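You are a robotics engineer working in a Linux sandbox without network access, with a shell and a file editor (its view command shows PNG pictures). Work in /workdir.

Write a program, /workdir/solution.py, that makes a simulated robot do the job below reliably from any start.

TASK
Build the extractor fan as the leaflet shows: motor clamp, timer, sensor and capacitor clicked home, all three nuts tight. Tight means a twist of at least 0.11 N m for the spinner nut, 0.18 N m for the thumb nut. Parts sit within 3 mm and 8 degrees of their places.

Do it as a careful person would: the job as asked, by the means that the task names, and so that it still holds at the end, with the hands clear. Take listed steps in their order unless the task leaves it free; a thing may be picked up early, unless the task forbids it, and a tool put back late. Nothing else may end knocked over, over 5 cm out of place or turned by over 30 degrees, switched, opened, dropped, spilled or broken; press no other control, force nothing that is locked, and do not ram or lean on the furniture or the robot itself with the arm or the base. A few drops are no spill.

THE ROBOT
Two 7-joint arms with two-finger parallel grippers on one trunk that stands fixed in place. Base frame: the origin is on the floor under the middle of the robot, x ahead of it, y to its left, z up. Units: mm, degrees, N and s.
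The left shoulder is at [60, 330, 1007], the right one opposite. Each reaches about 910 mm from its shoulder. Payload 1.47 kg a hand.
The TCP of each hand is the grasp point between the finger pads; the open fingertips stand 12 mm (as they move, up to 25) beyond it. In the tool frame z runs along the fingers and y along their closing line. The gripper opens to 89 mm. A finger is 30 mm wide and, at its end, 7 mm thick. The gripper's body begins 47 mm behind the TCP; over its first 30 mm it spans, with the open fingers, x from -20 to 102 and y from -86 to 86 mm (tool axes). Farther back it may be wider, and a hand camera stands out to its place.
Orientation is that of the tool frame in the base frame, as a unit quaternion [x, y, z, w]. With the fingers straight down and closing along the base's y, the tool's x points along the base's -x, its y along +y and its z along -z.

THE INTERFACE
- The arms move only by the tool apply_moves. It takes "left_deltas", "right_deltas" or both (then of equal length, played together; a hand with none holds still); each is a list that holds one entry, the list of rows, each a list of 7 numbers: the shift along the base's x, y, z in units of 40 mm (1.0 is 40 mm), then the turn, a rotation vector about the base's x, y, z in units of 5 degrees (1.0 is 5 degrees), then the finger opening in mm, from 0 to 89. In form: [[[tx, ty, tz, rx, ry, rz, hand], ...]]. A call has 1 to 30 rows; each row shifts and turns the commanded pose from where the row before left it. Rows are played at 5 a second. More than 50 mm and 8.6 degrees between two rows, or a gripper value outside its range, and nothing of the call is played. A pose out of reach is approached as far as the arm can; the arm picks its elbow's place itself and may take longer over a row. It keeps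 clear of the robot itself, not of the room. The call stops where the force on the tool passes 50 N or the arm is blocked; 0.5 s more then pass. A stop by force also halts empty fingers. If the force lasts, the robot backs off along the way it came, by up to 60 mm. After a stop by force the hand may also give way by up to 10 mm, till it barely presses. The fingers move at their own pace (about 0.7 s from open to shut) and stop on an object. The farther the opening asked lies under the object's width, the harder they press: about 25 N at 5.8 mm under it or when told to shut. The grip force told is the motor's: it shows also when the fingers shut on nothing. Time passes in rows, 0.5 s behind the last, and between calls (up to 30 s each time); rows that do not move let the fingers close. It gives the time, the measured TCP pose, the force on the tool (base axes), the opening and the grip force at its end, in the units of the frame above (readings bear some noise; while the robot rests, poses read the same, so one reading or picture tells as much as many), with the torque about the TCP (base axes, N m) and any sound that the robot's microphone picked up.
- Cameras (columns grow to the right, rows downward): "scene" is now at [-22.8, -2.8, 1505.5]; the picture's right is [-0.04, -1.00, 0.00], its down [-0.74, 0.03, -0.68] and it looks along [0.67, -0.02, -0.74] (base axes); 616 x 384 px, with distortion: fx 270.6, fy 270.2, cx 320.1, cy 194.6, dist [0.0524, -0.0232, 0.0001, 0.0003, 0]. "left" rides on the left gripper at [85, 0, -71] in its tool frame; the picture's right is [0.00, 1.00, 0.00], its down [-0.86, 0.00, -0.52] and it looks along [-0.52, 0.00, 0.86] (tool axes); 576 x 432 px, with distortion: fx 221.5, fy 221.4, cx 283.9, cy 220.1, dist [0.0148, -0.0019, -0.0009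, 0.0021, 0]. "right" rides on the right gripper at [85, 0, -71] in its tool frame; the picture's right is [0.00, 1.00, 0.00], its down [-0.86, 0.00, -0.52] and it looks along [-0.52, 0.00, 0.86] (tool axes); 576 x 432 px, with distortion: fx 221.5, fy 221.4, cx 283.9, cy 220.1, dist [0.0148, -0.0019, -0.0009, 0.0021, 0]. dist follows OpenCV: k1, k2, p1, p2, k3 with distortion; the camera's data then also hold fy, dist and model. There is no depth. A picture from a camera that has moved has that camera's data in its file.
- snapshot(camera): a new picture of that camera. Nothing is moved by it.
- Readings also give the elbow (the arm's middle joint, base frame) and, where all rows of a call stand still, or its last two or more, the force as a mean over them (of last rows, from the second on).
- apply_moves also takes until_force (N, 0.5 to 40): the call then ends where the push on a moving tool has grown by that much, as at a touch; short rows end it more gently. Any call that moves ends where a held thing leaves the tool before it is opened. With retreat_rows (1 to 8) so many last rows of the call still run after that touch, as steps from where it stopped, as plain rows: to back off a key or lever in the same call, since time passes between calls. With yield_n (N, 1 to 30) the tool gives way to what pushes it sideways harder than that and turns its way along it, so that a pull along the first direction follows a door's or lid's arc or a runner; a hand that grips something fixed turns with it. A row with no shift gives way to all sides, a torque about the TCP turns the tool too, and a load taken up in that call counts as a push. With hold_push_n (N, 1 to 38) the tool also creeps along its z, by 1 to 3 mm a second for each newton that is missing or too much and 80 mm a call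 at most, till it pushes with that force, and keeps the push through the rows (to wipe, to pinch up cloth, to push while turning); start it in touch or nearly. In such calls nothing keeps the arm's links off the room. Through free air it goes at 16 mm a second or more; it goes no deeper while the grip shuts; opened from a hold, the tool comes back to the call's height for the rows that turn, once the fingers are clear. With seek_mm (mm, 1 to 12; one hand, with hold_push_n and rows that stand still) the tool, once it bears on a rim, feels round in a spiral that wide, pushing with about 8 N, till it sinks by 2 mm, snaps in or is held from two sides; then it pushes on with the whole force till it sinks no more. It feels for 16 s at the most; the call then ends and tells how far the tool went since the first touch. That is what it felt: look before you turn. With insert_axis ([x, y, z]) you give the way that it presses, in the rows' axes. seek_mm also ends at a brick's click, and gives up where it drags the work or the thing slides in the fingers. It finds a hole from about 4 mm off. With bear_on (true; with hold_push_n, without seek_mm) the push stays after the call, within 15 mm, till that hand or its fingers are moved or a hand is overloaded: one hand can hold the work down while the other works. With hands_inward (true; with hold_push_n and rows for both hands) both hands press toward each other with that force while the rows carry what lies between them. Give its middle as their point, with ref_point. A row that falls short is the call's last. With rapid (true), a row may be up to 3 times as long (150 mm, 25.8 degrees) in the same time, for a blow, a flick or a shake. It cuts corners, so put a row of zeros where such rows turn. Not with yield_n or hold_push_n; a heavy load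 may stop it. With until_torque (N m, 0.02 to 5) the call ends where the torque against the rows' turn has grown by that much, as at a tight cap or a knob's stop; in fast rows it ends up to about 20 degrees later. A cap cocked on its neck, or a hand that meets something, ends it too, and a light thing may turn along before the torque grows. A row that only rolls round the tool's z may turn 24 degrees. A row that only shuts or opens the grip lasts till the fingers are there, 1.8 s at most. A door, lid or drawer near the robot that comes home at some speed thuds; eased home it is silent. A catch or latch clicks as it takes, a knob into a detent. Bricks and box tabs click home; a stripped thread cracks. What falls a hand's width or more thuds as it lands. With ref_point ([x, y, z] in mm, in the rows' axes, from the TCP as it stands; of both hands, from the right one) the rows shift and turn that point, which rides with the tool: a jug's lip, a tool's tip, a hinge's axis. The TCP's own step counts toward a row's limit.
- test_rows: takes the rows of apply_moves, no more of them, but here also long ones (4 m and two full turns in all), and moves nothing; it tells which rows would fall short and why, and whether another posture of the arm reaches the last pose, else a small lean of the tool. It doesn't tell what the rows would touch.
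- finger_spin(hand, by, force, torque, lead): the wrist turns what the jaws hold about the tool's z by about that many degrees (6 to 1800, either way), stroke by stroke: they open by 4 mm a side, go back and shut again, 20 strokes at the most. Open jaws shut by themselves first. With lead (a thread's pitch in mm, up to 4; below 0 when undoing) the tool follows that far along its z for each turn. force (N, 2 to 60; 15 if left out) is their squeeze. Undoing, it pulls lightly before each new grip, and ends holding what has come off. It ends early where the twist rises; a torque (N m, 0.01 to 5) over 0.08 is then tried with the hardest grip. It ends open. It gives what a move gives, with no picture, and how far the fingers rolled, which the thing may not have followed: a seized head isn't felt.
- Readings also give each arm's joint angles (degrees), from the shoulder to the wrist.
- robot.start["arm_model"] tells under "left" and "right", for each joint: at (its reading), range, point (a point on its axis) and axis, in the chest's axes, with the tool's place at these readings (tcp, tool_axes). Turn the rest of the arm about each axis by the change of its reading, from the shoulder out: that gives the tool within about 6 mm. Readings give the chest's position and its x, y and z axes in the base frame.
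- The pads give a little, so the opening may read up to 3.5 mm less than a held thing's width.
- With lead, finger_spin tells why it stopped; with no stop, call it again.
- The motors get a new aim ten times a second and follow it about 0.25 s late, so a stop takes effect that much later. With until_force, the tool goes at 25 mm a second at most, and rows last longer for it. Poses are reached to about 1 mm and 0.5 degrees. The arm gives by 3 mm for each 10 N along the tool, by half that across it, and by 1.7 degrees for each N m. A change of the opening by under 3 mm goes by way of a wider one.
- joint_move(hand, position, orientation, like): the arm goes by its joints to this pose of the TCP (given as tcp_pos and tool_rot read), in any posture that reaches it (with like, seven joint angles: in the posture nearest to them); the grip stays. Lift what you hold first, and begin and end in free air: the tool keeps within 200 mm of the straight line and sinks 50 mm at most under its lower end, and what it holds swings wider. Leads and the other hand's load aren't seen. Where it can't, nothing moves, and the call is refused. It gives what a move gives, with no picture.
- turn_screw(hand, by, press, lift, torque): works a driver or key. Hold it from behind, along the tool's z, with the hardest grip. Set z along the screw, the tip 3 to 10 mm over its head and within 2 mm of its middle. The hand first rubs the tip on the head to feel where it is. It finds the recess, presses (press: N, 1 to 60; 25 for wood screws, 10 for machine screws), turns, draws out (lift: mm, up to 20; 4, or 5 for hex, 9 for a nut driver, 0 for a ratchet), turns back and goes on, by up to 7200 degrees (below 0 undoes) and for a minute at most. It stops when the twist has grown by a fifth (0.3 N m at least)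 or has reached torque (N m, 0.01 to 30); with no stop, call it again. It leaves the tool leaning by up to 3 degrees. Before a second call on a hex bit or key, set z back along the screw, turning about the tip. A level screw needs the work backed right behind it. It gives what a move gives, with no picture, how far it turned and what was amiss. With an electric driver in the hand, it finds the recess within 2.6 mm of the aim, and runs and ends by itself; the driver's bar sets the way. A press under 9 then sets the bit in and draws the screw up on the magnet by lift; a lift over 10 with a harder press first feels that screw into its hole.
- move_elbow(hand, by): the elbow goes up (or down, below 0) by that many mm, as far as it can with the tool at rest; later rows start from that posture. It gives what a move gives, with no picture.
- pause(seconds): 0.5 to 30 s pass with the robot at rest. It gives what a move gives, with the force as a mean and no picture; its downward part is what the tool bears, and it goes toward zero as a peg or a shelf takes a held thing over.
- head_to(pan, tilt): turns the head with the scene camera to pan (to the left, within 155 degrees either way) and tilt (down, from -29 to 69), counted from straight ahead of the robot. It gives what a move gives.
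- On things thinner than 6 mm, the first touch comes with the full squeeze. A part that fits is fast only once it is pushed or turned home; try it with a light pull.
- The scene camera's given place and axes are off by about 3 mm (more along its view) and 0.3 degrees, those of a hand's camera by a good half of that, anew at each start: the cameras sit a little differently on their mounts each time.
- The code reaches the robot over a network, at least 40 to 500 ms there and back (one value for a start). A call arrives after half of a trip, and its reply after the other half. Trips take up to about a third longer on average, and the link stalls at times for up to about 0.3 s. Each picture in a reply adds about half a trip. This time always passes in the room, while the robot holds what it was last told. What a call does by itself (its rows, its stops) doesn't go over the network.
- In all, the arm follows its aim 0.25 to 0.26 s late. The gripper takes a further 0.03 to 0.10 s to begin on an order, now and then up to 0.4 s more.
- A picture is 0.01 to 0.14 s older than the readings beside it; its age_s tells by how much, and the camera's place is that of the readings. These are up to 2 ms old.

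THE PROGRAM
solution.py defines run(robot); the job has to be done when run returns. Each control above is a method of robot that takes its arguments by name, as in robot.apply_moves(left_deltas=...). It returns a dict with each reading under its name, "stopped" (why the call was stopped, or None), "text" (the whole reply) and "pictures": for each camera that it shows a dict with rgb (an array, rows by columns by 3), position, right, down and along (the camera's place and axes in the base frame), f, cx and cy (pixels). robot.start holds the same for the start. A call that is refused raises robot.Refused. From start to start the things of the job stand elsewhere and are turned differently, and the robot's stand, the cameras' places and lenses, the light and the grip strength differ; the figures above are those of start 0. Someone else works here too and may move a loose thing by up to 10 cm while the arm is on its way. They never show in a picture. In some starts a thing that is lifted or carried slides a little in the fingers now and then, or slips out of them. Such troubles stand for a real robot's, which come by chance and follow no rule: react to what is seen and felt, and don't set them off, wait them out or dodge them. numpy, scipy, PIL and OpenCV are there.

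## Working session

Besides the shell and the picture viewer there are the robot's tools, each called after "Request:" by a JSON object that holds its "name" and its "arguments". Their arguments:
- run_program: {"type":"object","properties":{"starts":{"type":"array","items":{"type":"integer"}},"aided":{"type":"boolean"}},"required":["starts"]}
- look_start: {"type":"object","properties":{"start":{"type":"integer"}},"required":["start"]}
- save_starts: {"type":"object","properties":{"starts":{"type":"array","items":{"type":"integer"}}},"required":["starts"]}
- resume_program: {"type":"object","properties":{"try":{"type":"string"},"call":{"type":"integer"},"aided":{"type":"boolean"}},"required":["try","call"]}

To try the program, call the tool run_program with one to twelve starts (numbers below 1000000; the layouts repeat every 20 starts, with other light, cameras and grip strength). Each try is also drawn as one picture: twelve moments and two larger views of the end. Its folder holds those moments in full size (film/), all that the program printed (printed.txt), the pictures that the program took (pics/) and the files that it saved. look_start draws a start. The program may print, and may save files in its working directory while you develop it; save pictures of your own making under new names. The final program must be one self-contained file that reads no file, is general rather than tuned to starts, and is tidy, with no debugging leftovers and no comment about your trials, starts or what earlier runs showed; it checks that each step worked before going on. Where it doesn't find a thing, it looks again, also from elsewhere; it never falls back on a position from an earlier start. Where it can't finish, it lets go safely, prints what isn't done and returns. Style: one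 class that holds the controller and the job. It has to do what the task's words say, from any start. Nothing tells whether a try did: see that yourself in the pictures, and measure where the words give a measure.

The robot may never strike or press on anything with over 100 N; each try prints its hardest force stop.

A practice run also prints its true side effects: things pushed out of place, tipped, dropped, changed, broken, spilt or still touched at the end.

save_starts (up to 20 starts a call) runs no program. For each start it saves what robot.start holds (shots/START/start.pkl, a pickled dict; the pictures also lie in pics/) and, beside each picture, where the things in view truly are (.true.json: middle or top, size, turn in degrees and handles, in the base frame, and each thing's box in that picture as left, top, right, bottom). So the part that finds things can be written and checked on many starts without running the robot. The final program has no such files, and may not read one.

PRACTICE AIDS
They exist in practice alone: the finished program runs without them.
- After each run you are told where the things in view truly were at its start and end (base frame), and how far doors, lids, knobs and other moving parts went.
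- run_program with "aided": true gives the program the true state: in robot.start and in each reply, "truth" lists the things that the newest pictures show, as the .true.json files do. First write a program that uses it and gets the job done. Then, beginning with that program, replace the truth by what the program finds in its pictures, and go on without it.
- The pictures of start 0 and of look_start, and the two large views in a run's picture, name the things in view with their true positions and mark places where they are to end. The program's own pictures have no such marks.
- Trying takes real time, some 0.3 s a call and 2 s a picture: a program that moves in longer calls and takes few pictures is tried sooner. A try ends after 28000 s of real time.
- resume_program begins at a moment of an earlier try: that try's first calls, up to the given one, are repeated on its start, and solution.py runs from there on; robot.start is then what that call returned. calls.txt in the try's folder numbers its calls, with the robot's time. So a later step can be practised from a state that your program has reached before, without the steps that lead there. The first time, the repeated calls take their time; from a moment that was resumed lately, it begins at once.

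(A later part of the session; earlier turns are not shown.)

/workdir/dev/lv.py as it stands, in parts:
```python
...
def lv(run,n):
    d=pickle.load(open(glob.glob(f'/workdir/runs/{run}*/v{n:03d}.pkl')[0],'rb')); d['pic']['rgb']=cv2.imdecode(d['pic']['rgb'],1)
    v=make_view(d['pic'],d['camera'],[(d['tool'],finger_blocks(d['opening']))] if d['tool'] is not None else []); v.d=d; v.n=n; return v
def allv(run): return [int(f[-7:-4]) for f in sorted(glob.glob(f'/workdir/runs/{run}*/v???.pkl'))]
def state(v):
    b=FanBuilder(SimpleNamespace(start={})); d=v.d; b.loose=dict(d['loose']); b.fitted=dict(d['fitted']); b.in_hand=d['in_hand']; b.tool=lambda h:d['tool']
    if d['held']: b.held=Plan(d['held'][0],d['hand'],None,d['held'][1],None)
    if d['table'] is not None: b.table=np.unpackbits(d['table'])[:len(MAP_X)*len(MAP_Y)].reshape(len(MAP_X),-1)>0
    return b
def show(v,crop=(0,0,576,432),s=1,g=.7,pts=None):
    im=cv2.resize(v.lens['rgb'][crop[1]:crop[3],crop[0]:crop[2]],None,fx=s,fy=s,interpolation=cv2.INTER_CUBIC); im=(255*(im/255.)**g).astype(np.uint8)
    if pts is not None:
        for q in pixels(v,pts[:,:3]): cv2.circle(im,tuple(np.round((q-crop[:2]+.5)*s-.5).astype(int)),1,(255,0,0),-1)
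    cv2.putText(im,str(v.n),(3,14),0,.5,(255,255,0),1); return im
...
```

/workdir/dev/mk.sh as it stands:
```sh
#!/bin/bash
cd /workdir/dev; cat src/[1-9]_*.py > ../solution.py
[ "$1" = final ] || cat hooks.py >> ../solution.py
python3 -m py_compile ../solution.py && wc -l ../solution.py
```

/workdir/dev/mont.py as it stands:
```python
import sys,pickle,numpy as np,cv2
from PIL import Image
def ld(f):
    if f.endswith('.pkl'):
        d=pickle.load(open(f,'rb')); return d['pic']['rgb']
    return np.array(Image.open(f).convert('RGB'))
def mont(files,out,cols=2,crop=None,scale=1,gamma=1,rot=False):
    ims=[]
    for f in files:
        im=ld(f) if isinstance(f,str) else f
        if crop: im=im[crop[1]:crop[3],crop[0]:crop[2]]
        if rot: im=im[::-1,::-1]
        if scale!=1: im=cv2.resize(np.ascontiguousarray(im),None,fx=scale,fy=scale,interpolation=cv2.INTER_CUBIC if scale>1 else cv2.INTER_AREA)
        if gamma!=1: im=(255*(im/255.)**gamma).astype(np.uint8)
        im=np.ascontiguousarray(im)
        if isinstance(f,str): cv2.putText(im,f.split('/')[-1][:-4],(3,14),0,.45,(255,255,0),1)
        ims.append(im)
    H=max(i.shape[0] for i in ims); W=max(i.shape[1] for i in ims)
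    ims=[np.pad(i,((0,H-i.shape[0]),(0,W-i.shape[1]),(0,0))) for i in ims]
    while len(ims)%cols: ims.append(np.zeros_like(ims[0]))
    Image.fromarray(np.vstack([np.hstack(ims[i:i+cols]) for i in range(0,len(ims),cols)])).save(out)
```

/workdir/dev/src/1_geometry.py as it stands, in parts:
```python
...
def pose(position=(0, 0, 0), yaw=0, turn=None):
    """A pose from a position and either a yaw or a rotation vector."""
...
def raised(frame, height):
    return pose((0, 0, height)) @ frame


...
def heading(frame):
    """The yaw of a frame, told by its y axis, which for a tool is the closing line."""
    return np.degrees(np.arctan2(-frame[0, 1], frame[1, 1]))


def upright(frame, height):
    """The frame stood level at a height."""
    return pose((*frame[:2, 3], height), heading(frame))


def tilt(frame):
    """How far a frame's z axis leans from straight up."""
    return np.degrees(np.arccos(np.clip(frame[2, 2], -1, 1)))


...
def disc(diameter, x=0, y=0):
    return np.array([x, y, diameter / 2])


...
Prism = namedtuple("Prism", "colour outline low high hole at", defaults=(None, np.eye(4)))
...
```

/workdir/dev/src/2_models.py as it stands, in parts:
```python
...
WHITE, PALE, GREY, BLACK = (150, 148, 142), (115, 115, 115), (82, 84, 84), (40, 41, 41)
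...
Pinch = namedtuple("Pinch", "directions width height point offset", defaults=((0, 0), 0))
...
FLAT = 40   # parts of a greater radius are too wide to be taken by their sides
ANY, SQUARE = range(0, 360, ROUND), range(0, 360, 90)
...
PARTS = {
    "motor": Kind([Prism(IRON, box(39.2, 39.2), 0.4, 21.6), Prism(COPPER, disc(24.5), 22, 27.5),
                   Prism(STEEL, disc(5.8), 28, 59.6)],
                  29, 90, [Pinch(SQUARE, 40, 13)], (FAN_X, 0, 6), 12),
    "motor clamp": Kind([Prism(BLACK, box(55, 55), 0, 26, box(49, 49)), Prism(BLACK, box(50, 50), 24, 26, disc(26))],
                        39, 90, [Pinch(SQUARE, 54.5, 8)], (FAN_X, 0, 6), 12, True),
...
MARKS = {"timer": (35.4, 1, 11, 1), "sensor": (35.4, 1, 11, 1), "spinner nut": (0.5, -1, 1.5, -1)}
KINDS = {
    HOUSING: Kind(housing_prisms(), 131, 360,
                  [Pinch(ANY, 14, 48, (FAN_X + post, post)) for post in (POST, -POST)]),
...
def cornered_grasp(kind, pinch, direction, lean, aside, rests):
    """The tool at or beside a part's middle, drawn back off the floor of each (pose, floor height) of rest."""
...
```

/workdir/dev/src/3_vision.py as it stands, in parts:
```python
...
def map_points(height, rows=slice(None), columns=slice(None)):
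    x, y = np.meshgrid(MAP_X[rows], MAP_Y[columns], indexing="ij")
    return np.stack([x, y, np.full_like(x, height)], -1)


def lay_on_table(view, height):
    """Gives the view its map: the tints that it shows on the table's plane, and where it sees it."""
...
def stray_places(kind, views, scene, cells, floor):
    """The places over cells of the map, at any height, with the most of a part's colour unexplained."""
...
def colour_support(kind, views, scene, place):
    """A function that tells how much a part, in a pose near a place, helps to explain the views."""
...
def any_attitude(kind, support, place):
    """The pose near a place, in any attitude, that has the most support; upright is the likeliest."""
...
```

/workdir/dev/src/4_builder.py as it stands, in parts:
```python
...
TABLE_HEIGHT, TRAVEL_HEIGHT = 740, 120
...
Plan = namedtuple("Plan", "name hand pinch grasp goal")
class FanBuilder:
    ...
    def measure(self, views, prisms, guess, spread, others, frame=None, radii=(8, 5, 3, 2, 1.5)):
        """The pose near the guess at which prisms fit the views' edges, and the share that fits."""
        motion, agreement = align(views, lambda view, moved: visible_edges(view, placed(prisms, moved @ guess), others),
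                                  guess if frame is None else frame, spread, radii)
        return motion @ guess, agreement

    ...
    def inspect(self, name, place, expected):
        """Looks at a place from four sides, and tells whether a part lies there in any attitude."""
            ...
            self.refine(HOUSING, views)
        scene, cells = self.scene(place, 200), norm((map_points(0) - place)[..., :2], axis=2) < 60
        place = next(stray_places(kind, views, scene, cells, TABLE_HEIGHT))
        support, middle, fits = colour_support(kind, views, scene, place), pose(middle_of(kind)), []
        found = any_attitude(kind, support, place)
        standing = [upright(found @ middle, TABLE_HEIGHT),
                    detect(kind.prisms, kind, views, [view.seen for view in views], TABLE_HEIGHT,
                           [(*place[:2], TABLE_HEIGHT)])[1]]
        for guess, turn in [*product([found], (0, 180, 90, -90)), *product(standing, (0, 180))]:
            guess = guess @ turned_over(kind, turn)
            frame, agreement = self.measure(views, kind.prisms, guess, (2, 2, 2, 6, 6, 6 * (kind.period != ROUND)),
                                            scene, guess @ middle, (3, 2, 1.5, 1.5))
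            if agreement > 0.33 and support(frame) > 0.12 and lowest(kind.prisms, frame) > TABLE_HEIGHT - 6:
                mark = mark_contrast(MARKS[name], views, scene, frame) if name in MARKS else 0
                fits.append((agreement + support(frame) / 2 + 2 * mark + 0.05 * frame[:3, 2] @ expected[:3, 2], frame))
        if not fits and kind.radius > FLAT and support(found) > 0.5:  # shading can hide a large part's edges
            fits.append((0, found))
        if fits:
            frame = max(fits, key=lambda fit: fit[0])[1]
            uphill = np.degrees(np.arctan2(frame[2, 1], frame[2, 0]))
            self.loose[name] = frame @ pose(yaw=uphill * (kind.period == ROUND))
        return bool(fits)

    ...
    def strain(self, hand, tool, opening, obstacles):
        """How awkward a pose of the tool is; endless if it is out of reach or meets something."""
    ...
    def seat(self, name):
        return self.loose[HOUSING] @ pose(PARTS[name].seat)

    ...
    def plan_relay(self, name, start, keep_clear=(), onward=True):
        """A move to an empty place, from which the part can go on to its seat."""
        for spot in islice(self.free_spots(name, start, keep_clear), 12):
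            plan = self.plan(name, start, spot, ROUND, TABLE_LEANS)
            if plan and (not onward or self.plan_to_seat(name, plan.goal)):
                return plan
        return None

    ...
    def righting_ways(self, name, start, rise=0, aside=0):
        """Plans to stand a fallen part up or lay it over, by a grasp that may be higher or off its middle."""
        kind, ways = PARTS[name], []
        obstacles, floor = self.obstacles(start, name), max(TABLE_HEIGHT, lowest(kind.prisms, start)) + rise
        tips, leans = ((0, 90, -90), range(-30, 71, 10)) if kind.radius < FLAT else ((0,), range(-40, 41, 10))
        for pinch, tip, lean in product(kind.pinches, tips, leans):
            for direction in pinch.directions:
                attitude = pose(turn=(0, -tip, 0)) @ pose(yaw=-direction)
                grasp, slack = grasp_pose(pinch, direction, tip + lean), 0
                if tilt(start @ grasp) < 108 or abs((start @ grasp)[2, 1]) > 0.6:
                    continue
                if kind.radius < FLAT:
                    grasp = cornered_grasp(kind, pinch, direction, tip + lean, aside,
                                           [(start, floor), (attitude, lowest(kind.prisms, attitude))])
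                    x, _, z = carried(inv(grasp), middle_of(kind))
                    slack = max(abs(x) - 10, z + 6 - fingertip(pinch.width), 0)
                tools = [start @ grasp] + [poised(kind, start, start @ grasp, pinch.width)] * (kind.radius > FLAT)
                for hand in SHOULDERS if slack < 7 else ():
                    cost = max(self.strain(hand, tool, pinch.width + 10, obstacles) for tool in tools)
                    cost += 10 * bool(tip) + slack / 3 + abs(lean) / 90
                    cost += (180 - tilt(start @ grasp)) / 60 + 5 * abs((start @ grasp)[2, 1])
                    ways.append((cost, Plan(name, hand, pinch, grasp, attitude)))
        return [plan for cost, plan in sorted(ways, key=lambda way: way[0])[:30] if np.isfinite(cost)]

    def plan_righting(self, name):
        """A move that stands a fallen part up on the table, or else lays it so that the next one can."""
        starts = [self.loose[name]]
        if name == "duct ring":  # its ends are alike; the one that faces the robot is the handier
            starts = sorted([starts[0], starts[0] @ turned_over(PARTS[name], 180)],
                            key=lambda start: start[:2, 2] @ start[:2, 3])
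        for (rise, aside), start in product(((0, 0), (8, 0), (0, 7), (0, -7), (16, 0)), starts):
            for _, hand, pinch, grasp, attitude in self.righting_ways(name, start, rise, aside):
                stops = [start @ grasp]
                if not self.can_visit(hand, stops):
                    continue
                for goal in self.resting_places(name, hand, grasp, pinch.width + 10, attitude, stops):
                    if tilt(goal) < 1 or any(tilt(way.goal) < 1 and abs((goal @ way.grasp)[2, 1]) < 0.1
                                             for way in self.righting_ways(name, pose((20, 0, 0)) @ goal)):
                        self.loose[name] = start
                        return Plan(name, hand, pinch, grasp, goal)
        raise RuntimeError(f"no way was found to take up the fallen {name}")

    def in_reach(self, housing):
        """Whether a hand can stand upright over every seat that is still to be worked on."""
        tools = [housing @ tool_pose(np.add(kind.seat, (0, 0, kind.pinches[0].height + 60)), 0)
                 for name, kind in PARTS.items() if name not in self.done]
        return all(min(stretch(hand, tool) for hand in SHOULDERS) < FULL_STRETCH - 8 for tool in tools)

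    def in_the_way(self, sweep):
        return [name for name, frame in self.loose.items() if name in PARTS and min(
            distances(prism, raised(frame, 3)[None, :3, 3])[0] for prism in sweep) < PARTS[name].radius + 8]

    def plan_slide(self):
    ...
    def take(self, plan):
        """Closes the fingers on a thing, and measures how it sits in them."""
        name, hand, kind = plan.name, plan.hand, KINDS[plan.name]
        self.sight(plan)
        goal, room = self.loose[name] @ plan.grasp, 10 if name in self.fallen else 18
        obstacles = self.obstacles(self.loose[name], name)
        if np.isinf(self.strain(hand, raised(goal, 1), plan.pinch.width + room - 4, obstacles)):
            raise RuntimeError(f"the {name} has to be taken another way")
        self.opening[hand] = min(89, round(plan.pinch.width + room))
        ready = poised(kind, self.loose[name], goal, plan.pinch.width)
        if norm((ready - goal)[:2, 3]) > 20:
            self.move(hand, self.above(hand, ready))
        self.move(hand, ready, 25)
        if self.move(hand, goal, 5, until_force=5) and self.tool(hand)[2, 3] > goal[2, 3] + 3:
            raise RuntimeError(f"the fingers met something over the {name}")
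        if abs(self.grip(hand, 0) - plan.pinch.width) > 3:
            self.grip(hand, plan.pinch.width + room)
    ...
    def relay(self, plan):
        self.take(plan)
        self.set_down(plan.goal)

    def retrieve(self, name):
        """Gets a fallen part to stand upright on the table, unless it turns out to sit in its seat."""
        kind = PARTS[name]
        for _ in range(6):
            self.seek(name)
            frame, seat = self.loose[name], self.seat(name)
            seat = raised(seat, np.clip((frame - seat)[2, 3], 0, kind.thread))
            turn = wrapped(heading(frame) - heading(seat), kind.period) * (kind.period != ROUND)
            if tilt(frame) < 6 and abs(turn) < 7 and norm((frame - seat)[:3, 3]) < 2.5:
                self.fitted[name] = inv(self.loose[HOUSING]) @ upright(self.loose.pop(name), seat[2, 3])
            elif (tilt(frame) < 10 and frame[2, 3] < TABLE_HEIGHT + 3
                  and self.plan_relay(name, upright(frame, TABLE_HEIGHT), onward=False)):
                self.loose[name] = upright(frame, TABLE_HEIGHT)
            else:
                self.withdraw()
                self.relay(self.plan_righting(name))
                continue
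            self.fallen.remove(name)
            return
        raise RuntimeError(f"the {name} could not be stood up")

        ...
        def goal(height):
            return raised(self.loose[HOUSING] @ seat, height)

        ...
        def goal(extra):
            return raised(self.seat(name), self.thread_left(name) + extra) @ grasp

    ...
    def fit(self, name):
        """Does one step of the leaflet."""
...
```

View /workdir/dev/t.png

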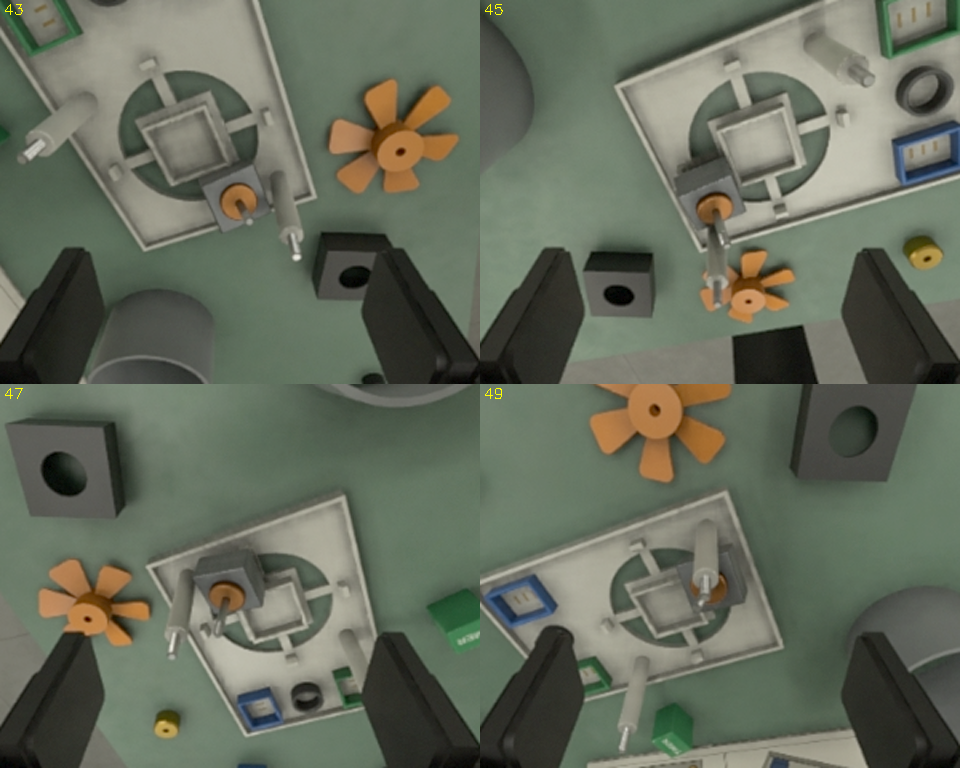

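```bash
cd /workdir/dev; cp -r src src_bak8; python3 - <<'E'
p='src/4_builder.py'; s=open(p).read()
s=s.replace('''        if np.isinf(self.strain(hand, raised(goal, 1), plan.pinch.width + room - 4, obstacles)):
            raise RuntimeError(f"the {name} has to be taken another way")
''','''        if name not in self.fallen and np.isinf(self.strain(hand, raised(goal, 1), plan.pinch.width + 14, obstacles)):
            raise RuntimeError(f"the {name} has to be taken another way")
''')
s=s.replace('''        for pinch, tip, lean in product(kind.pinches, tips, leans):
            for direction in pinch.directions:
''','''        for pinch, tip, lean in [*product(kind.pinches, tips, leans), *product(STALKS.get(name, ()), [0], (0, 15))]:
            for direction in pinch.directions:
''')
s=s.replace('''                if kind.radius < FLAT:
                    grasp = cornered_grasp(''','''                if kind.radius < FLAT and pinch in kind.pinches:
                    grasp = cornered_grasp(''')
s=s.replace('''                    cost += 10 * bool(tip) + slack / 3 + abs(lean) / 90
''','''                    cost += 10 * bool(tip) + 20 * (pinch not in kind.pinches) + slack / 3 + abs(lean) / 90
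''')
s=s.replace('''                        return Plan(name, hand, pinch, grasp, goal)
        raise RuntimeError(f"no way was found to take up the fallen {name}")
''','''                        return Plan(name, hand, pinch, grasp, goal)
        return None

    def plan_clearing(self, name):
        """A move that takes the nearest loose part away from a fallen one that it hems in."""
        zone = [Prism(WHITE, disc(2 * PARTS[name].radius + 120), 0, 12, at=upright(self.loose[name], TABLE_HEIGHT))]
        near = set(self.in_the_way(zone)) - self.fallen
        for other in sorted(near, key=lambda other: norm((self.loose[other] - self.loose[name])[:2, 3])):
            plan = self.plan_relay(other, self.loose[other], zone, False)
            if plan:
                return plan
        raise RuntimeError(f"no way was found to take up the fallen {name}")
''')
s=s.replace("self.relay(self.plan_righting(name))","self.relay(self.plan_righting(name) or self.plan_clearing(name))")
open(p,'w').write(s)
p='src/2_models.py'; s=open(p).read()
s=s.replace('''KINDS = {
''','''# Where else a part that is hemmed in can be lifted.
STALKS = {"motor": [Pinch(ANY, 5.8, 42)]}
KINDS = {
''')
open(p,'w').write(s)
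E
awk 'length>120' src/*.py; grep -n 'def upright' -A6 src/1_geometry.py
cat > t19.py <<'E'
from lv import *
np.set_printoptions(precision=1,suppress=True,linewidth=200)
name='motor'; kind=PARTS[name]
vs=[lv('041_start117',n) for n in (43,45,47,49)]
b=state(vs[0]); b.can_visit=lambda *a:True; b.fallen={name}
it=iter(vs); b.travel=lambda *a:None; b.look=lambda h:next(it); b.level={'left':0,'right':0}
print(b.inspect(name,np.array([594.56,-22.17,761.79]),np.eye(4)), b.loose[name])
t=time.time(); p=b.plan_righting(name); print(time.time()-t,p and (p.hand,p.pinch,tilt(p.grasp),heading(p.grasp),tilt(p.goal)))
E
python3 t19.py; sed -n 667,720p ../runs/041_start102/log.txt | grep -v 'apply\| look v' | cut -c1-200
```

```text
50:def upright(frame, height):
51-    """The frame stood level at a height."""
52-    return pose((*frame[:2, 3], height), heading(frame))
53-
54-
55-def tilt(frame):
56-    """How far a frame's z axis leans from straight up."""
True [[  0.9  -0.4  -0.2 597.4]
 [  0.4   0.9  -0.2 -20.3]
 [  0.3   0.1   1.  751.4]
 [  0.    0.    0.    1. ]]
0.9326894283294678 ('left', Pinch(directions=range(0, 360, 15), width=5.8, height=42, point=(0, 0), offset=0), np.float64(180.0), np.float64(119.99999999999999), np.float64(8.537736462515939e-07))
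DROP grille 8 9 <593.1 -65.3 892.8 y-156.7 t179.6> <598.0 -98.9 740.0 y-81.7 t0.0>
>fit grille
 >retrieve grille
  >seek grille
   .362 head_ t960 r n0 p[395.8, -678.7, 1019.5] F[-0.5, 0.5, -0.3] M0.01 o88.8 q[-21, 1, -26, 107, 1, 72, -2] 
   >inspect grille [600.0, -110.0, 816.0] <0.0 0.0 0.0 y-0.0 t0.0>
    measure fan housing [-0.1, 0.19, 0.0] [0.0, 0.0, 0.12] 0.64
    measure grille [-0.85, -0.15, -1.09] [1.77, 0.26, 0.84] 0.21
    measure grille [-0.4, 0.01, 1.02] [-2.08, -0.14, -0.08] 0.20
    measure grille [0.28, 0.09, -0.48] [0.63, 0.62, -1.03] 0.19
    measure grille [-0.98, 0.76, 0.41] [0.7, 0.89, 0.68] 0.19
    measure grille [1.21, 0.4, -0.53] [0.43, -0.14, -0.48] 0.28
    measure grille [-1.31, 0.86, 0.31] [2.6, -0.13, 0.99] 0.27
    measure grille [-0.34, 2.07, -0.91] [-3.43, 3.11, 0.82] 0.14
    measure grille [-0.05, 1.8, -0.51] [-2.47, 4.62, -0.11] 0.14
    INSPECT grille False 376 true [[[604.00 -108.00 827.00] 98.00 1]] cpu 21.45
   <inspect False
   >inspect grille [925.0, -85.0, 848.0] <0.0 0.0 0.0 y-0.0 t0.0>
    measure grille [-1.21, 0.85, 0.03] [0.92, -0.42, -0.01] 0.69
    measure grille [1.59, -0.01, -0.02] [-2.89, -1.32, 2.13] 0.13
    measure grille [0.0, 0.0, -0.0] [-0.0, 0.0, -0.0] 0
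    measure grille [0.58, 1.04, 0.04] [-0.86, -0.33, 3.33] 0.15
    measure grille [-1.08, 0.73, -0.12] [-0.06, -1.41, -0.01] 0.67
    measure grille [1.51, 0.07, 0.14] [-2.05, -2.3, 2.33] 0.13
    measure grille [-0.23, -0.32, -0.2] [1.1, -1.44, 1.99] 0.40
    measure grille [-0.03, -0.53, 0.12] [-1.11, 0.94, -0.07] 0.67
    INSPECT grille False 385 true [[[604.00 -108.00 827.00] 98.00 1]] cpu 16.92
   <inspect False
```

```bash
cd /workdir/dev; grep -n ' look v' ../runs/041_start102/log.txt | tail -28 | cut -c1-40 | tr '\n' ' '; cat > t20.py <<'E'
from lv import *
np.set_printoptions(precision=1,suppress=True,linewidth=200)
name='grille'; kind=PARTS[name]
ns=[n for n in allv('041_start102') if 368<n<=376]; print(ns)
views=[lv('041_start102',n) for n in ns]
b=state(views[-1]); b.fallen={name}
for v in views: lay_on_table(v,740)
place=np.array([600.,-110,816])
scene, cells = b.scene(place, 200), norm((map_points(0) - place)[..., :2], axis=2) < 60
place = next(stray_places(kind, views, scene, cells, TABLE_HEIGHT)); print(place)
support=colour_support(kind, views, scene, place)
found=any_attitude(kind,support,place); print(found[:3,3],heading(found),tilt(found),support(found))
for yaw in range(0,180,15):
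    g=pose((604,-108,816.5),yaw); t=time.time()
    f,a=b.measure(views,kind.prisms,g,(4,4,2,3,3,8),scene,None)
    print(yaw,round(support(g),2),f[:3,3],round(heading(f)),round(tilt(f)),round(a,2),round(support(f),2),round(time.time()-t,1))
mont([show(v,(100,40,480,340),1.3) for v in views],'/workdir/dev/t.png',2)
E
python3 t20.py
```

```text
682:    look v370 right bias [0.34, -1.0 684:    look v372 right bias [0.26, -1.3 686:    look v374 right bias [0.62, -1.3 688:    look v376 right bias [0.38, -1.2 703:    look v379 right bias [0.2, -1.2, 705:    look v381 right bias [0.43, -1.3 707:    look v383 right bias [0.51, -1.6 709:    look v385 right bias [0.7, -1.33 722:   look v388 left bias [-1.22, -0.96 725:   look v391 right bias [0.19, -1.46 728:    look v393 right bias [0.27, -1.4 730:    look v395 right bias [0.38, -1.3 732:    look v397 right bias [0.32, -1.5 734:    look v399 right bias [0.59, -1.0 749:    look v402 right bias [0.26, -0.7 751:    look v404 right bias [0.29, -0.8 753:    look v406 right bias [0.5, -1.26 755:    look v408 right bias [0.28, -0.7 769:   look v412 left bias [-1.08, 0.26, 772:   look v415 right bias [0.46, -1.23 775:    look v417 right bias [0.16, -1.2 777:    look v419 right bias [0.25, -1.5 779:    look v421 right bias [0.86, -1.2 781:    look v423 right bias [0.16, -1.3 796:    look v426 right bias [0.39, -1.1 798:    look v428 right bias [0.57, -1.4 800:    look v430 right bias [0.66, -0.8 802:    look v432 right bias [0.57, -1.1 [370, 372, 374, 376]
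[572.5 -57.5 816. ]
[581.3 -92.6 801.6] -105.6462264277735 18.073324555743454 0.17294368037471064
0 0.27 [ 604.5 -109.8  815.5] 0 1 0.42 0.27 1.0
15 0.27 [ 604.5 -109.7  815.5] 13 1 0.41 0.28 1.1
30 0.27 [ 604.5 -109.8  815.5] 31 1 0.41 0.26 1.1
45 0.25 [ 604.4 -109.8  815.5] 45 1 0.37 0.26 1.1
60 0.25 [ 604.5 -109.8  815.5] 61 1 0.37 0.25 1.1
75 0.25 [ 604.5 -109.8  815.6] 73 1 0.37 0.26 1.0
90 0.28 [ 604.5 -109.7  816.2] 98 1 0.78 0.4 1.1
105 0.31 [ 604.5 -109.7  816.2] 98 1 0.78 0.4 1.0
120 0.28 [ 604.5 -109.8  815.5] 120 1 0.38 0.28 1.1
135 0.27 [ 604.5 -109.8  815.6] 134 1 0.38 0.27 1.1
150 0.27 [ 604.5 -109.8  815.5] 150 1 0.35 0.26 1.0
165 0.27 [ 604.5 -109.8  815.6] 164 1 0.38 0.26 1.1
```

View /workdir/dev/t.png

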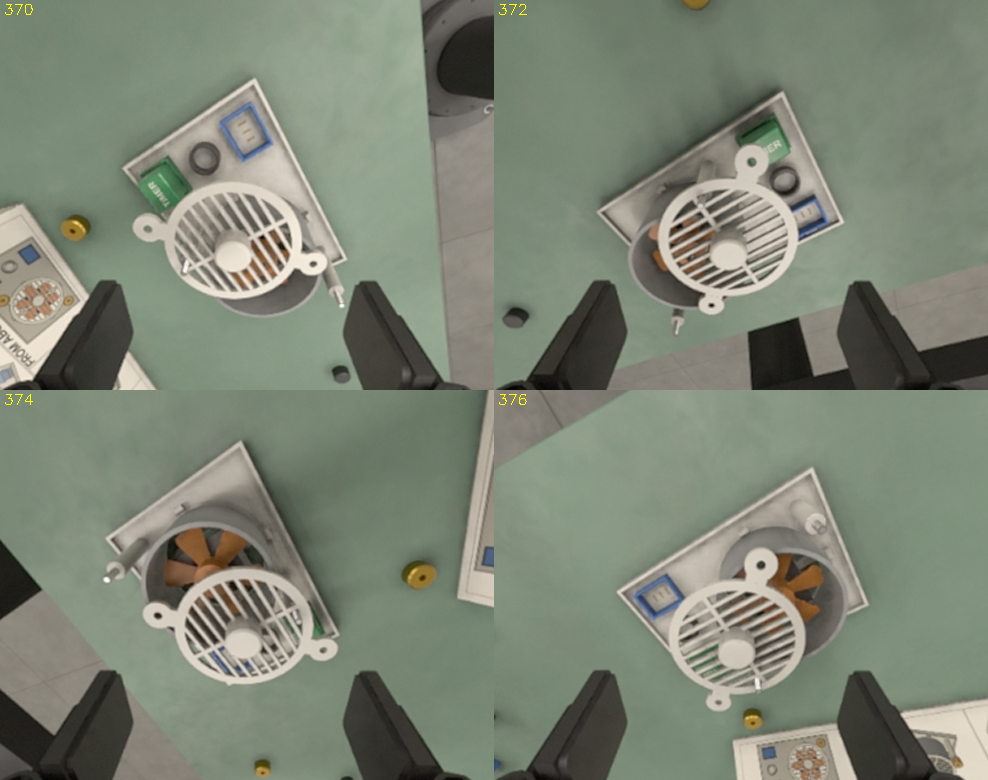

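```bash
cd /workdir/dev; python3 - <<'E'
p='src/4_builder.py'; s=open(p).read()
s=s.replace('''        if not fits and kind.radius > FLAT and support(found) > 0.5:  # shading''','''        if not fits and name == "grille":  # it may lie askew on the duct ring, white over white
            level = max((pose((*place[:2] + shift, self.seat(name)[2, 3]))
                         for shift in product(range(-64, 65, 8), repeat=2)), key=support)
            for yaw in range(0, kind.period, 15):
                frame, agreement = self.measure(views, kind.prisms, level @ pose(yaw=yaw), (4, 4, 4, 6, 6, 8), scene)
                if agreement > 0.5 and support(frame) > 0.2:
                    fits.append((agreement, frame))
        if not fits and kind.radius > FLAT and support(found) > 0.5:  # shading''')
open(p,'w').write(s)
E
awk 'length>120' src/*.py
cat > t20.py <<'E'
from lv import *
np.set_printoptions(precision=1,suppress=True,linewidth=200)
name='grille'; kind=PARTS[name]
for ns,place in (((370,372,374,376),(600,-110,816)),((379,381,383,385),(925,-85,848)),((393,395,397,399),(600,-110,816)),((417,419,421,423),(600,-110,816))):
    vs=[lv('041_start102',n) for n in ns]
    b=state(vs[0]); b.can_visit=lambda *a:True; b.fallen={name}
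    it=iter(vs); b.travel=lambda *a:None; b.look=lambda h:next(it); b.level={'left':0,'right':0}
    t=time.time(); r=b.inspect(name,np.array(place,float),np.eye(4)); print(r,time.time()-t)
    if r:
        f=b.loose[name]; print(f[:3,3],heading(f),tilt(f)); p=b.plan_righting(name); print(p and (p.hand,tilt(p.grasp),p.goal[:3,3]))
E
python3 t20.py
```

```text
True 40.8843994140625
[ 604.5 -109.7  816.2] 98.27775929826102 1.1517996853170112
('right', np.float64(180.0), array([ 690., -340.,  740.]))
False 36.30476713180542
True 24.245614290237427
[ 594.6 -110.7  816.5] 98.29747222696606 1.5969304515853624
('right', np.float64(180.0), array([ 690., -340.,  740.]))
True 25.03937864303589
[ 596.4 -111.3  812. ] 99.68104711675647 10.24642602944464
('right', np.float64(170.00000000000003), array([ 690., -340.,  740.]))
```

```bash
cd /workdir/dev; cat > t21.py <<'E'
from lv import *
np.set_printoptions(precision=1,suppress=True,linewidth=200)
name='grille'; kind=PARTS[name]
for ns,place in (((370,372,374,376),(600,-110,816)),((393,395,397,399),(600,-110,816)),((417,419,421,423),(600,-110,816))):
    views=[lv('041_start102',n) for n in ns]
    b=state(views[-1]); b.fallen={name}
    for v in views: lay_on_table(v,740)
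    place=np.array(place,float)
    scene, cells = b.scene(place, 200), norm((map_points(0) - place)[..., :2], axis=2) < 60
    place = next(stray_places(kind, views, scene, cells, TABLE_HEIGHT)); print(place)
    support=colour_support(kind, views, scene, place); t=time.time()
    L=sorted(((support(f),f) for f in (pose((*place[:2] + shift, 816)) for shift in product(range(-64, 65, 8), repeat=2))),key=lambda p:-p[0])
    print([(round(s,2),f[:2,3]) for s,f in L[:6]],time.time()-t)
    level=L[0][1]
    for yaw in range(0,180,15):
        f,a=b.measure(views,kind.prisms,level@pose(yaw=yaw),(4,4,4,6,6,8),scene)
        if a>0.4: print(yaw,f[:3,3],round(heading(f)),round(tilt(f)),round(a,2),round(support(f),2))
E
python3 t21.py
```

```text
[572.5 -57.5 816. ]
[(np.float64(0.25), array([ 604.5, -113.5])), (np.float64(0.24), array([ 604.5, -105.5])), (np.float64(0.22), array([ 596.5, -113.5])), (np.float64(0.2), array([ 596.5, -105.5])), (np.float64(0.2), array([ 612.5, -113.5])), (np.float64(0.18), array([ 612.5, -105.5]))] 5.2100841999053955
0 [ 604.5 -109.9  815.5] 1 1 0.41 0.27
15 [ 604.6 -109.8  815.5] 14 1 0.41 0.28
30 [ 604.6 -109.9  815.5] 30 1 0.4 0.26
90 [ 604.5 -109.7  816.2] 98 1 0.78 0.4
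105 [ 604.5 -109.7  816.2] 98 1 0.78 0.4
[572.5 -57.5 816. ]
[(np.float64(0.23), array([ 604.5, -113.5])), (np.float64(0.23), array([ 604.5, -105.5])), (np.float64(0.21), array([ 596.5, -113.5])), (np.float64(0.2), array([ 596.5, -105.5])), (np.float64(0.19), array([ 612.5, -113.5])), (np.float64(0.17), array([ 612.5, -105.5]))] 5.420974969863892
0 [ 604.5 -110.   815.4] 2 1 0.41 0.27
15 [ 604.7 -109.9  815.5] 13 1 0.41 0.28
30 [ 604.6 -109.9  815.5] 30 1 0.41 0.25
90 [ 604.5 -109.7  816.2] 98 1 0.77 0.39
105 [ 604.5 -109.7  816.2] 98 1 0.77 0.39
[572.5 -57.5 816. ]
[(np.float64(0.24), array([ 604.5, -113.5])), (np.float64(0.23), array([ 604.5, -105.5])), (np.float64(0.21), array([ 596.5, -113.5])), (np.float64(0.2), array([ 596.5, -105.5])), (np.float64(0.19), array([ 612.5, -113.5])), (np.float64(0.17), array([ 612.5, -105.5]))] 5.370828151702881
0 [ 604.5 -110.   815.3] 3 1 0.41 0.28
15 [ 604.6 -110.   815.3] 14 1 0.42 0.28
30 [ 604.6 -110.   815.4] 30 1 0.41 0.26
90 [ 604.5 -109.8  816. ] 98 1 0.79 0.4
105 [ 604.5 -109.8  816. ] 98 1 0.79 0.4
```

```bash
cd /workdir/dev; python3 - <<'E'
p='src/4_builder.py'; s=open(p).read()
a=s.index('        if not fits and name == "grille":'); b=s.index('        if not fits and kind.radius > FLAT and support(found)')
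s=s[:a]+s[b:]
s=s.replace('''        for guess, turn in [*product([found], (0, 180, 90, -90))''','''        if name == "grille":  # it may also lie askew on the duct ring, white over white
            level = max((pose((*place[:2] + shift, self.seat(name)[2, 3]))
                         for shift in product(range(-64, 65, 8), repeat=2)), key=support)
            standing.append(max((self.measure(views, kind.prisms, level @ pose(yaw=yaw), (4, 4, 4, 6, 6, 8), scene)
                                 for yaw in range(0, kind.period, 15)), key=lambda fit: fit[1])[0])
        for guess, turn in [*product([found], (0, 180, 90, -90))''')
open(p,'w').write(s)
E
awk 'length>120' src/*.py; python3 t20.py; ./mk.sh; cat exp9.py >> ../solution.py
```

```text
True 41.135183811187744
[ 604.5 -109.7  816.2] 98.28299999558642 1.150201320719477
('right', np.float64(180.0), array([ 690., -340.,  740.]))
False 31.317816257476807
True 37.559683322906494
[ 604.5 -109.7  816.2] 98.26811777045405 1.1833593477586923
('right', np.float64(180.0), array([ 690., -340.,  740.]))
True 41.755417346954346
[ 604.5 -109.8  816. ] 98.27394636595591 1.0929849168901966
('right', np.float64(180.0), array([ 690., -340.,  740.]))
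1819 ../solution.py
```

Request:
{"name": "run_program", "arguments": {"starts": [100,186,117,102,104,106,108,110], "aided": true}}

```text
start 100: the program ran to its end; ended at 1344 s after 466 calls; force stops 0; side effects: none; picture: runs/042_start100/film.png
truly, at the start (base frame, mm): fan housing middle [685.0, -146.0, 787.0], turned -92.0 degrees; fan motor middle [564.0, 22.0, 770.0], turned 174.0 degrees; impeller middle [749.0, 49.0, 751.0], turned 121.0 degrees; duct ring middle [731.0, 285.0, 775.0], turned -156.0 degrees; fan grille middle [811.0, -381.0, 751.0], turned 92.0 degrees; motor clamp middle [602.0, 184.0, 753.0], turned 175.0 degrees; timer module middle [644.0, -434.0, 758.0], turned 10.0 degrees; humidity sensor middle [539.0, -197.0, 758.0], turned 43.0 degrees; capacitor middle [779.0, -529.0, 760.0], turned 155.0 degrees; spinner nut middle [730.0, 139.0, 748.0], turned 78.0 degrees; thumb nut middle [594.0, -308.0, 748.0], turned -153.0 degrees; thumb nut middle [694.0, -335.0, 748.0], turned 65.0 degrees
truly, at the end (base frame, mm): fan housing middle [679.0, -143.0, 787.0], turned -91.0 degrees; impeller middle [680.0, -109.0, 785.0], turned 149.0 degrees; duct ring middle [679.0, -109.0, 781.0], turned 151.0 degrees; fan grille middle [699.0, -196.0, 812.0], turned 81.0 degrees; humidity sensor middle [539.0, -197.0, 758.0], turned 43.0 degrees; capacitor middle [779.0, -529.0, 760.0], turned 155.0 degrees; spinner nut middle [730.0, 139.0, 748.0], turned 78.0 degrees; thumb nut middle [594.0, -308.0, 748.0], turned -153.0 degrees; thumb nut middle [694.0, -335.0, 748.0], turned 65.0 degrees
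the fingers met something over the motor
the fingers met something over the motor
the fingers met something over the grille
the fallen grille was not found
STOP

start 186: the program ran to its end; ended at 891 s after 360 calls; force stops 0; side effects: none; picture: runs/042_start186/film.png
truly, at the start (base frame, mm): fan housing middle [647.0, -129.0, 787.0], turned -2.0 degrees; fan motor middle [702.0, 250.0, 770.0], turned 32.0 degrees; impeller middle [694.0, 89.0, 751.0], turned 43.0 degrees; duct ring middle [524.0, 71.0, 775.0], turned 99.0 degrees; fan grille middle [693.0, -318.0, 751.0], turned -19.0 degrees; motor clamp middle [489.0, 202.0, 753.0], turned -124.0 degrees; timer module middle [518.0, -276.0, 758.0], turned -49.0 degrees; humidity sensor middle [444.0, -549.0, 758.0], turned -175.0 degrees; capacitor middle [518.0, -374.0, 760.0], turned 153.0 degrees; spinner nut middle [465.0, -172.0, 748.0], turned 113.0 degrees; thumb nut middle [515.0, -504.0, 748.0], turned 2.0 degrees; thumb nut middle [601.0, -464.0, 748.0], turned 87.0 degrees
truly, at the end (base frame, mm): fan housing middle [639.0, -134.0, 787.0], turned -2.0 degrees; fan motor middle [606.0, -133.0, 776.0], turned -2.0 degrees; impeller middle [606.0, -133.0, 785.0], turned -62.0 degrees; duct ring middle [606.0, -133.0, 781.0], turned 79.0 degrees; fan grille middle [606.0, -133.0, 827.0], turned -2.0 degrees; motor clamp middle [605.0, -133.0, 759.0], turned 178.0 degrees; timer module middle [715.0, -91.0, 764.0], turned 178.0 degrees; humidity sensor middle [444.0, -549.0, 758.0], turned -175.0 degrees; capacitor middle [518.0, -374.0, 760.0], turned 153.0 degrees; spinner nut middle [465.0, -172.0, 748.0], turned 113.0 degrees; thumb nut middle [515.0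, -504.0, 748.0], turned 2.0 degrees; thumb nut middle [601.0, -464.0, 748.0], turned 87.0 degrees
ALL

start 117: the program ran to its end; ended at 1006 s after 418 calls; force stops 0; side effects: none; picture: runs/042_start117/film.png
truly, at the start (base frame, mm): fan housing middle [624.0, -97.0, 787.0], turned -86.0 degrees; fan motor middle [502.0, 162.0, 770.0], turned -81.0 degrees; impeller middle [478.0, -25.0, 751.0], turned 99.0 degrees; duct ring middle [710.0, 127.0, 775.0], turned -33.0 degrees; fan grille middle [507.0, -401.0, 751.0], turned -94.0 degrees; motor clamp middle [518.0, 81.0, 753.0], turned -107.0 degrees; timer module middle [759.0, -105.0, 758.0], turned -161.0 degrees; humidity sensor middle [545.0, -292.0, 758.0], turned 162.0 degrees; capacitor middle [698.0, -335.0, 760.0], turned -62.0 degrees; spinner nut middle [507.0, 277.0, 748.0], turned -17.0 degrees; thumb nut middle [484.0, -177.0, 748.0], turned 38.0 degrees; thumb nut middle [617.0, -449.0, 748.0], turned 12.0 degrees
truly, at the end (base frame, mm): fan housing middle [624.0, -96.0, 787.0], turned -86.0 degrees; fan motor middle [622.0, -62.0, 776.0], turned -176.0 degrees; impeller middle [622.0, -62.0, 785.0], turned 23.0 degrees; duct ring middle [622.0, -62.0, 781.0], turned 15.0 degrees; fan grille middle [622.0, -62.0, 827.0], turned -86.0 degrees; motor clamp middle [621.0, -62.0, 759.0], turned -86.0 degrees; timer module middle [675.0, -167.0, 764.0], turned -86.0 degrees; humidity sensor middle [545.0, -292.0, 758.0], turned 162.0 degrees; capacitor middle [698.0, -335.0, 760.0], turned -62.0 degrees; spinner nut middle [509.0, 277.0, 748.0], turned -17.0 degrees; thumb nut middle [484.0, -177.0, 748.0], turned 38.0 degrees; thumb nut middle [617.0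, -449.0, 748.0], turned 12.0 degrees
ALL

start 102: the program ran to its end; ended at 1651 s after 533 calls; force stops 0; side effects: none; picture: runs/042_start102/film.png
truly, at the start (base frame, mm): fan housing middle [597.0, -96.0, 787.0], turned -82.0 degrees; fan motor middle [466.0, 268.0, 770.0], turned 4.0 degrees; impeller middle [677.0, 109.0, 751.0], turned -101.0 degrees; duct ring middle [704.0, 316.0, 775.0], turned -166.0 degrees; fan grille middle [747.0, -359.0, 751.0], turned 88.0 degrees; motor clamp middle [509.0, 88.0, 753.0], turned -68.0 degrees; timer module middle [546.0, -345.0, 758.0], turned -72.0 degrees; humidity sensor middle [714.0, -583.0, 758.0], turned -154.0 degrees; capacitor middle [634.0, -500.0, 760.0], turned 55.0 degrees; spinner nut middle [564.0, 221.0, 748.0], turned -133.0 degrees; thumb nut middle [776.0, -155.0, 748.0], turned 93.0 degrees; thumb nut middle [516.0, -405.0, 748.0], turned -29.0 degrees
truly, at the end (base frame, mm): fan housing middle [597.0, -97.0, 787.0], turned -82.0 degrees; impeller middle [593.0, -63.0, 785.0], turned -142.0 degrees; duct ring middle [592.0, -64.0, 781.0], turned 150.0 degrees; fan grille middle [608.0, -96.0, 837.0], turned 101.0 degrees; motor clamp middle [593.0, -63.0, 759.0], turned 8.0 degrees; timer module middle [653.0, -163.0, 764.0], turned -82.0 degrees; humidity sensor middle [714.0, -583.0, 758.0], turned -154.0 degrees; capacitor middle [634.0, -500.0, 760.0], turned 55.0 degrees; spinner nut middle [566.0, 225.0, 748.0], turned -137.0 degrees; thumb nut middle [776.0, -155.0, 748.0], turned 93.0 degrees; thumb nut middle [516.0, -405.0, 748.0], turned -29.0 degrees; fan leaflet middle [937.0, -5.0, 873.0], turned -98.0 degrees
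the motor slipped out of the fingers
the fingers met something over the grille
the fingers met something over the grille
the fallen grille was not found
STOP

start 104: the program ran to its end; ended at 974 s after 426 calls; force stops 0; side effects: none; picture: runs/042_start104/film.png
truly, at the start (base frame, mm): fan housing middle [657.0, -18.0, 787.0], turned 165.0 degrees; fan motor middle [584.0, 127.0, 770.0], turned -92.0 degrees; impeller middle [694.0, 194.0, 751.0], turned 64.0 degrees; duct ring middle [599.0, 420.0, 775.0], turned -173.0 degrees; fan grille middle [671.0, -247.0, 751.0], turned -67.0 degrees; motor clamp middle [533.0, 248.0, 753.0], turned -110.0 degrees; timer module middle [459.0, 43.0, 758.0], turned 56.0 degrees; humidity sensor middle [468.0, -73.0, 758.0], turned -133.0 degrees; capacitor middle [483.0, -182.0, 760.0], turned -166.0 degrees; spinner nut middle [849.0, 251.0, 748.0], turned 133.0 degrees; thumb nut middle [521.0, -319.0, 748.0], turned 109.0 degrees; thumb nut middle [521.0, -236.0, 748.0], turned 180.0 degrees
truly, at the end (base frame, mm): fan housing middle [600.0, 51.0, 787.0], turned 157.0 degrees; fan motor middle [632.0, 38.0, 776.0], turned -23.0 degrees; impeller middle [632.0, 38.0, 785.0], turned -41.0 degrees; duct ring middle [633.0, 37.0, 781.0], turned 146.0 degrees; fan grille middle [633.0, 37.0, 827.0], turned -23.0 degrees; motor clamp middle [632.0, 37.0, 759.0], turned -113.0 degrees; timer module middle [514.0, 38.0, 764.0], turned 156.0 degrees; humidity sensor middle [468.0, -73.0, 758.0], turned -133.0 degrees; capacitor middle [483.0, -182.0, 760.0], turned -166.0 degrees; spinner nut middle [849.0, 251.0, 748.0], turned 133.0 degrees; thumb nut middle [521.0, -319.0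, 748.0], turned 109.0 degrees; thumb nut middle [521.0, -236.0, 748.0], turned 180.0 degrees
ALL

start 106: the program ran to its end; ended at 1126 s after 438 calls; force stops 0; side effects: extractor duct was dropped, not set down; extractor motor was dropped, not set down; extractor grille was dropped, not set down; picture: runs/042_start106/film.png
truly, at the start (base frame, mm): fan housing middle [647.0, -129.0, 787.0], turned -2.0 degrees; fan motor middle [702.0, 250.0, 770.0], turned 32.0 degrees; impeller middle [694.0, 89.0, 751.0], turned 43.0 degrees; duct ring middle [524.0, 71.0, 775.0], turned 99.0 degrees; fan grille middle [693.0, -318.0, 751.0], turned -19.0 degrees; motor clamp middle [489.0, 202.0, 753.0], turned -124.0 degrees; timer module middle [518.0, -276.0, 758.0], turned -49.0 degrees; humidity sensor middle [444.0, -549.0, 758.0], turned -175.0 degrees; capacitor middle [518.0, -374.0, 760.0], turned 153.0 degrees; spinner nut middle [465.0, -172.0, 748.0], turned 113.0 degrees; thumb nut middle [515.0, -504.0, 748.0], turned 2.0 degrees; thumb nut middle [601.0, -464.0, 748.0], turned 87.0 degrees
truly, at the end (base frame, mm): fan housing middle [638.0, -135.0, 787.0], turned -1.0 degrees; fan motor middle [605.0, -134.0, 776.0], turned -1.0 degrees; impeller middle [605.0, -133.0, 785.0], turned -56.0 degrees; duct ring middle [606.0, -135.0, 781.0], turned 79.0 degrees; fan grille middle [605.0, -134.0, 827.0], turned -1.0 degrees; motor clamp middle [604.0, -134.0, 759.0], turned 178.0 degrees; timer module middle [714.0, -91.0, 764.0], turned -2.0 degrees; humidity sensor middle [444.0, -549.0, 758.0], turned -175.0 degrees; capacitor middle [518.0, -374.0, 760.0], turned 153.0 degrees; spinner nut middle [465.0, -172.0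, 748.0], turned 113.0 degrees; thumb nut middle [515.0, -504.0, 748.0], turned 2.0 degrees; thumb nut middle [601.0, -464.0, 748.0], turned 87.0 degrees
the impeller slipped out of the fingers
ALL

start 108: the program ran to its end; ended at 417 s after 154 calls; force stops 0; side effects: none; picture: runs/042_start108/film.png
truly, at the start (base frame, mm): fan housing middle [603.0, 10.0, 787.0], turned 35.0 degrees; fan motor middle [575.0, 244.0, 770.0], turned 160.0 degrees; impeller middle [666.0, 222.0, 751.0], turned 2.0 degrees; duct ring middle [731.0, 407.0, 775.0], turned 2.0 degrees; fan grille middle [762.0, -257.0, 751.0], turned -21.0 degrees; motor clamp middle [542.0, 369.0, 753.0], turned 99.0 degrees; timer module middle [822.0, -80.0, 758.0], turned 132.0 degrees; humidity sensor middle [808.0, -393.0, 758.0], turned 38.0 degrees; capacitor middle [568.0, -228.0, 760.0], turned -69.0 degrees; spinner nut middle [501.0, 190.0, 748.0], turned -82.0 degrees; thumb nut middle [589.0, -433.0, 748.0], turned 170.0 degrees; thumb nut middle [507.0, -201.0, 748.0], turned 179.0 degrees
truly, at the end (base frame, mm): fan housing middle [596.0, 10.0, 787.0], turned 35.0 degrees; fan motor middle [568.0, -10.0, 776.0], turned 125.0 degrees; impeller middle [666.0, 222.0, 751.0], turned 2.0 degrees; duct ring middle [731.0, 407.0, 775.0], turned 2.0 degrees; fan grille middle [762.0, -257.0, 751.0], turned -21.0 degrees; motor clamp middle [578.0, 56.0, 802.0], turned 130.0 degrees; timer module middle [822.0, -80.0, 758.0], turned 132.0 degrees; humidity sensor middle [808.0, -393.0, 758.0], turned 38.0 degrees; capacitor middle [568.0, -228.0, 760.0], turned -69.0 degrees; spinner nut middle [501.0, 190.0, 748.0], turned -82.0 degrees; thumb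 nut middle [589.0, -433.0, 748.0], turned 170.0 degrees; thumb nut middle [507.0, -201.0, 748.0], turned 179.0 degrees
the motor slipped out of the fingers
no way was found to take up the fallen motor clamp
no way was found to take up the fallen motor clamp
no way was found to take up the fallen motor clamp
STOP

start 110: the program ran to its end; ended at 740 s after 300 calls; force stops 0; side effects: none; picture: runs/042_start110/film.png
truly, at the start (base frame, mm): fan housing middle [670.0, -72.0, 787.0], turned -80.0 degrees; fan motor middle [822.0, 77.0, 770.0], turned 19.0 degrees; impeller middle [600.0, 127.0, 751.0], turned 173.0 degrees; duct ring middle [926.0, 258.0, 775.0], turned 107.0 degrees; fan grille middle [762.0, -301.0, 751.0], turned 85.0 degrees; motor clamp middle [621.0, 421.0, 753.0], turned 20.0 degrees; timer module middle [495.0, -97.0, 758.0], turned -46.0 degrees; humidity sensor middle [574.0, -272.0, 758.0], turned -123.0 degrees; capacitor middle [517.0, -363.0, 760.0], turned -114.0 degrees; spinner nut middle [606.0, 252.0, 748.0], turned 39.0 degrees; thumb nut middle [654.0, -395.0, 748.0], turned -167.0 degrees; thumb nut middle [576.0, -362.0, 748.0], turned 142.0 degrees
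truly, at the end (base frame, mm): fan housing middle [657.0, -89.0, 787.0], turned -71.0 degrees; fan motor middle [647.0, -57.0, 776.0], turned -71.0 degrees; impeller middle [600.0, 41.0, 751.0], turned -15.0 degrees; duct ring middle [926.0, 258.0, 775.0], turned 107.0 degrees; fan grille middle [762.0, -301.0, 751.0], turned 85.0 degrees; motor clamp middle [646.0, -57.0, 759.0], turned -71.0 degrees; timer module middle [724.0, -145.0, 765.0], turned -71.0 degrees; humidity sensor middle [574.0, -272.0, 758.0], turned -123.0 degrees; capacitor middle [517.0, -363.0, 760.0], turned -114.0 degrees; spinner nut middle [606.0, 251.0, 748.0], turned 41.0 degrees; thumb nut middle [654.0, -395.0, 748.0], turned -167.0 degrees; thumb nut middle [576.0, -362.0, 748.0], turned 142.0 degrees; fan leaflet middle [971.0, -168.0, 873.0], turned -88.0 degrees
the fingers did not close on the impeller
the fingers did not close on the impeller
the fingers did not close on the impeller
STOP
```

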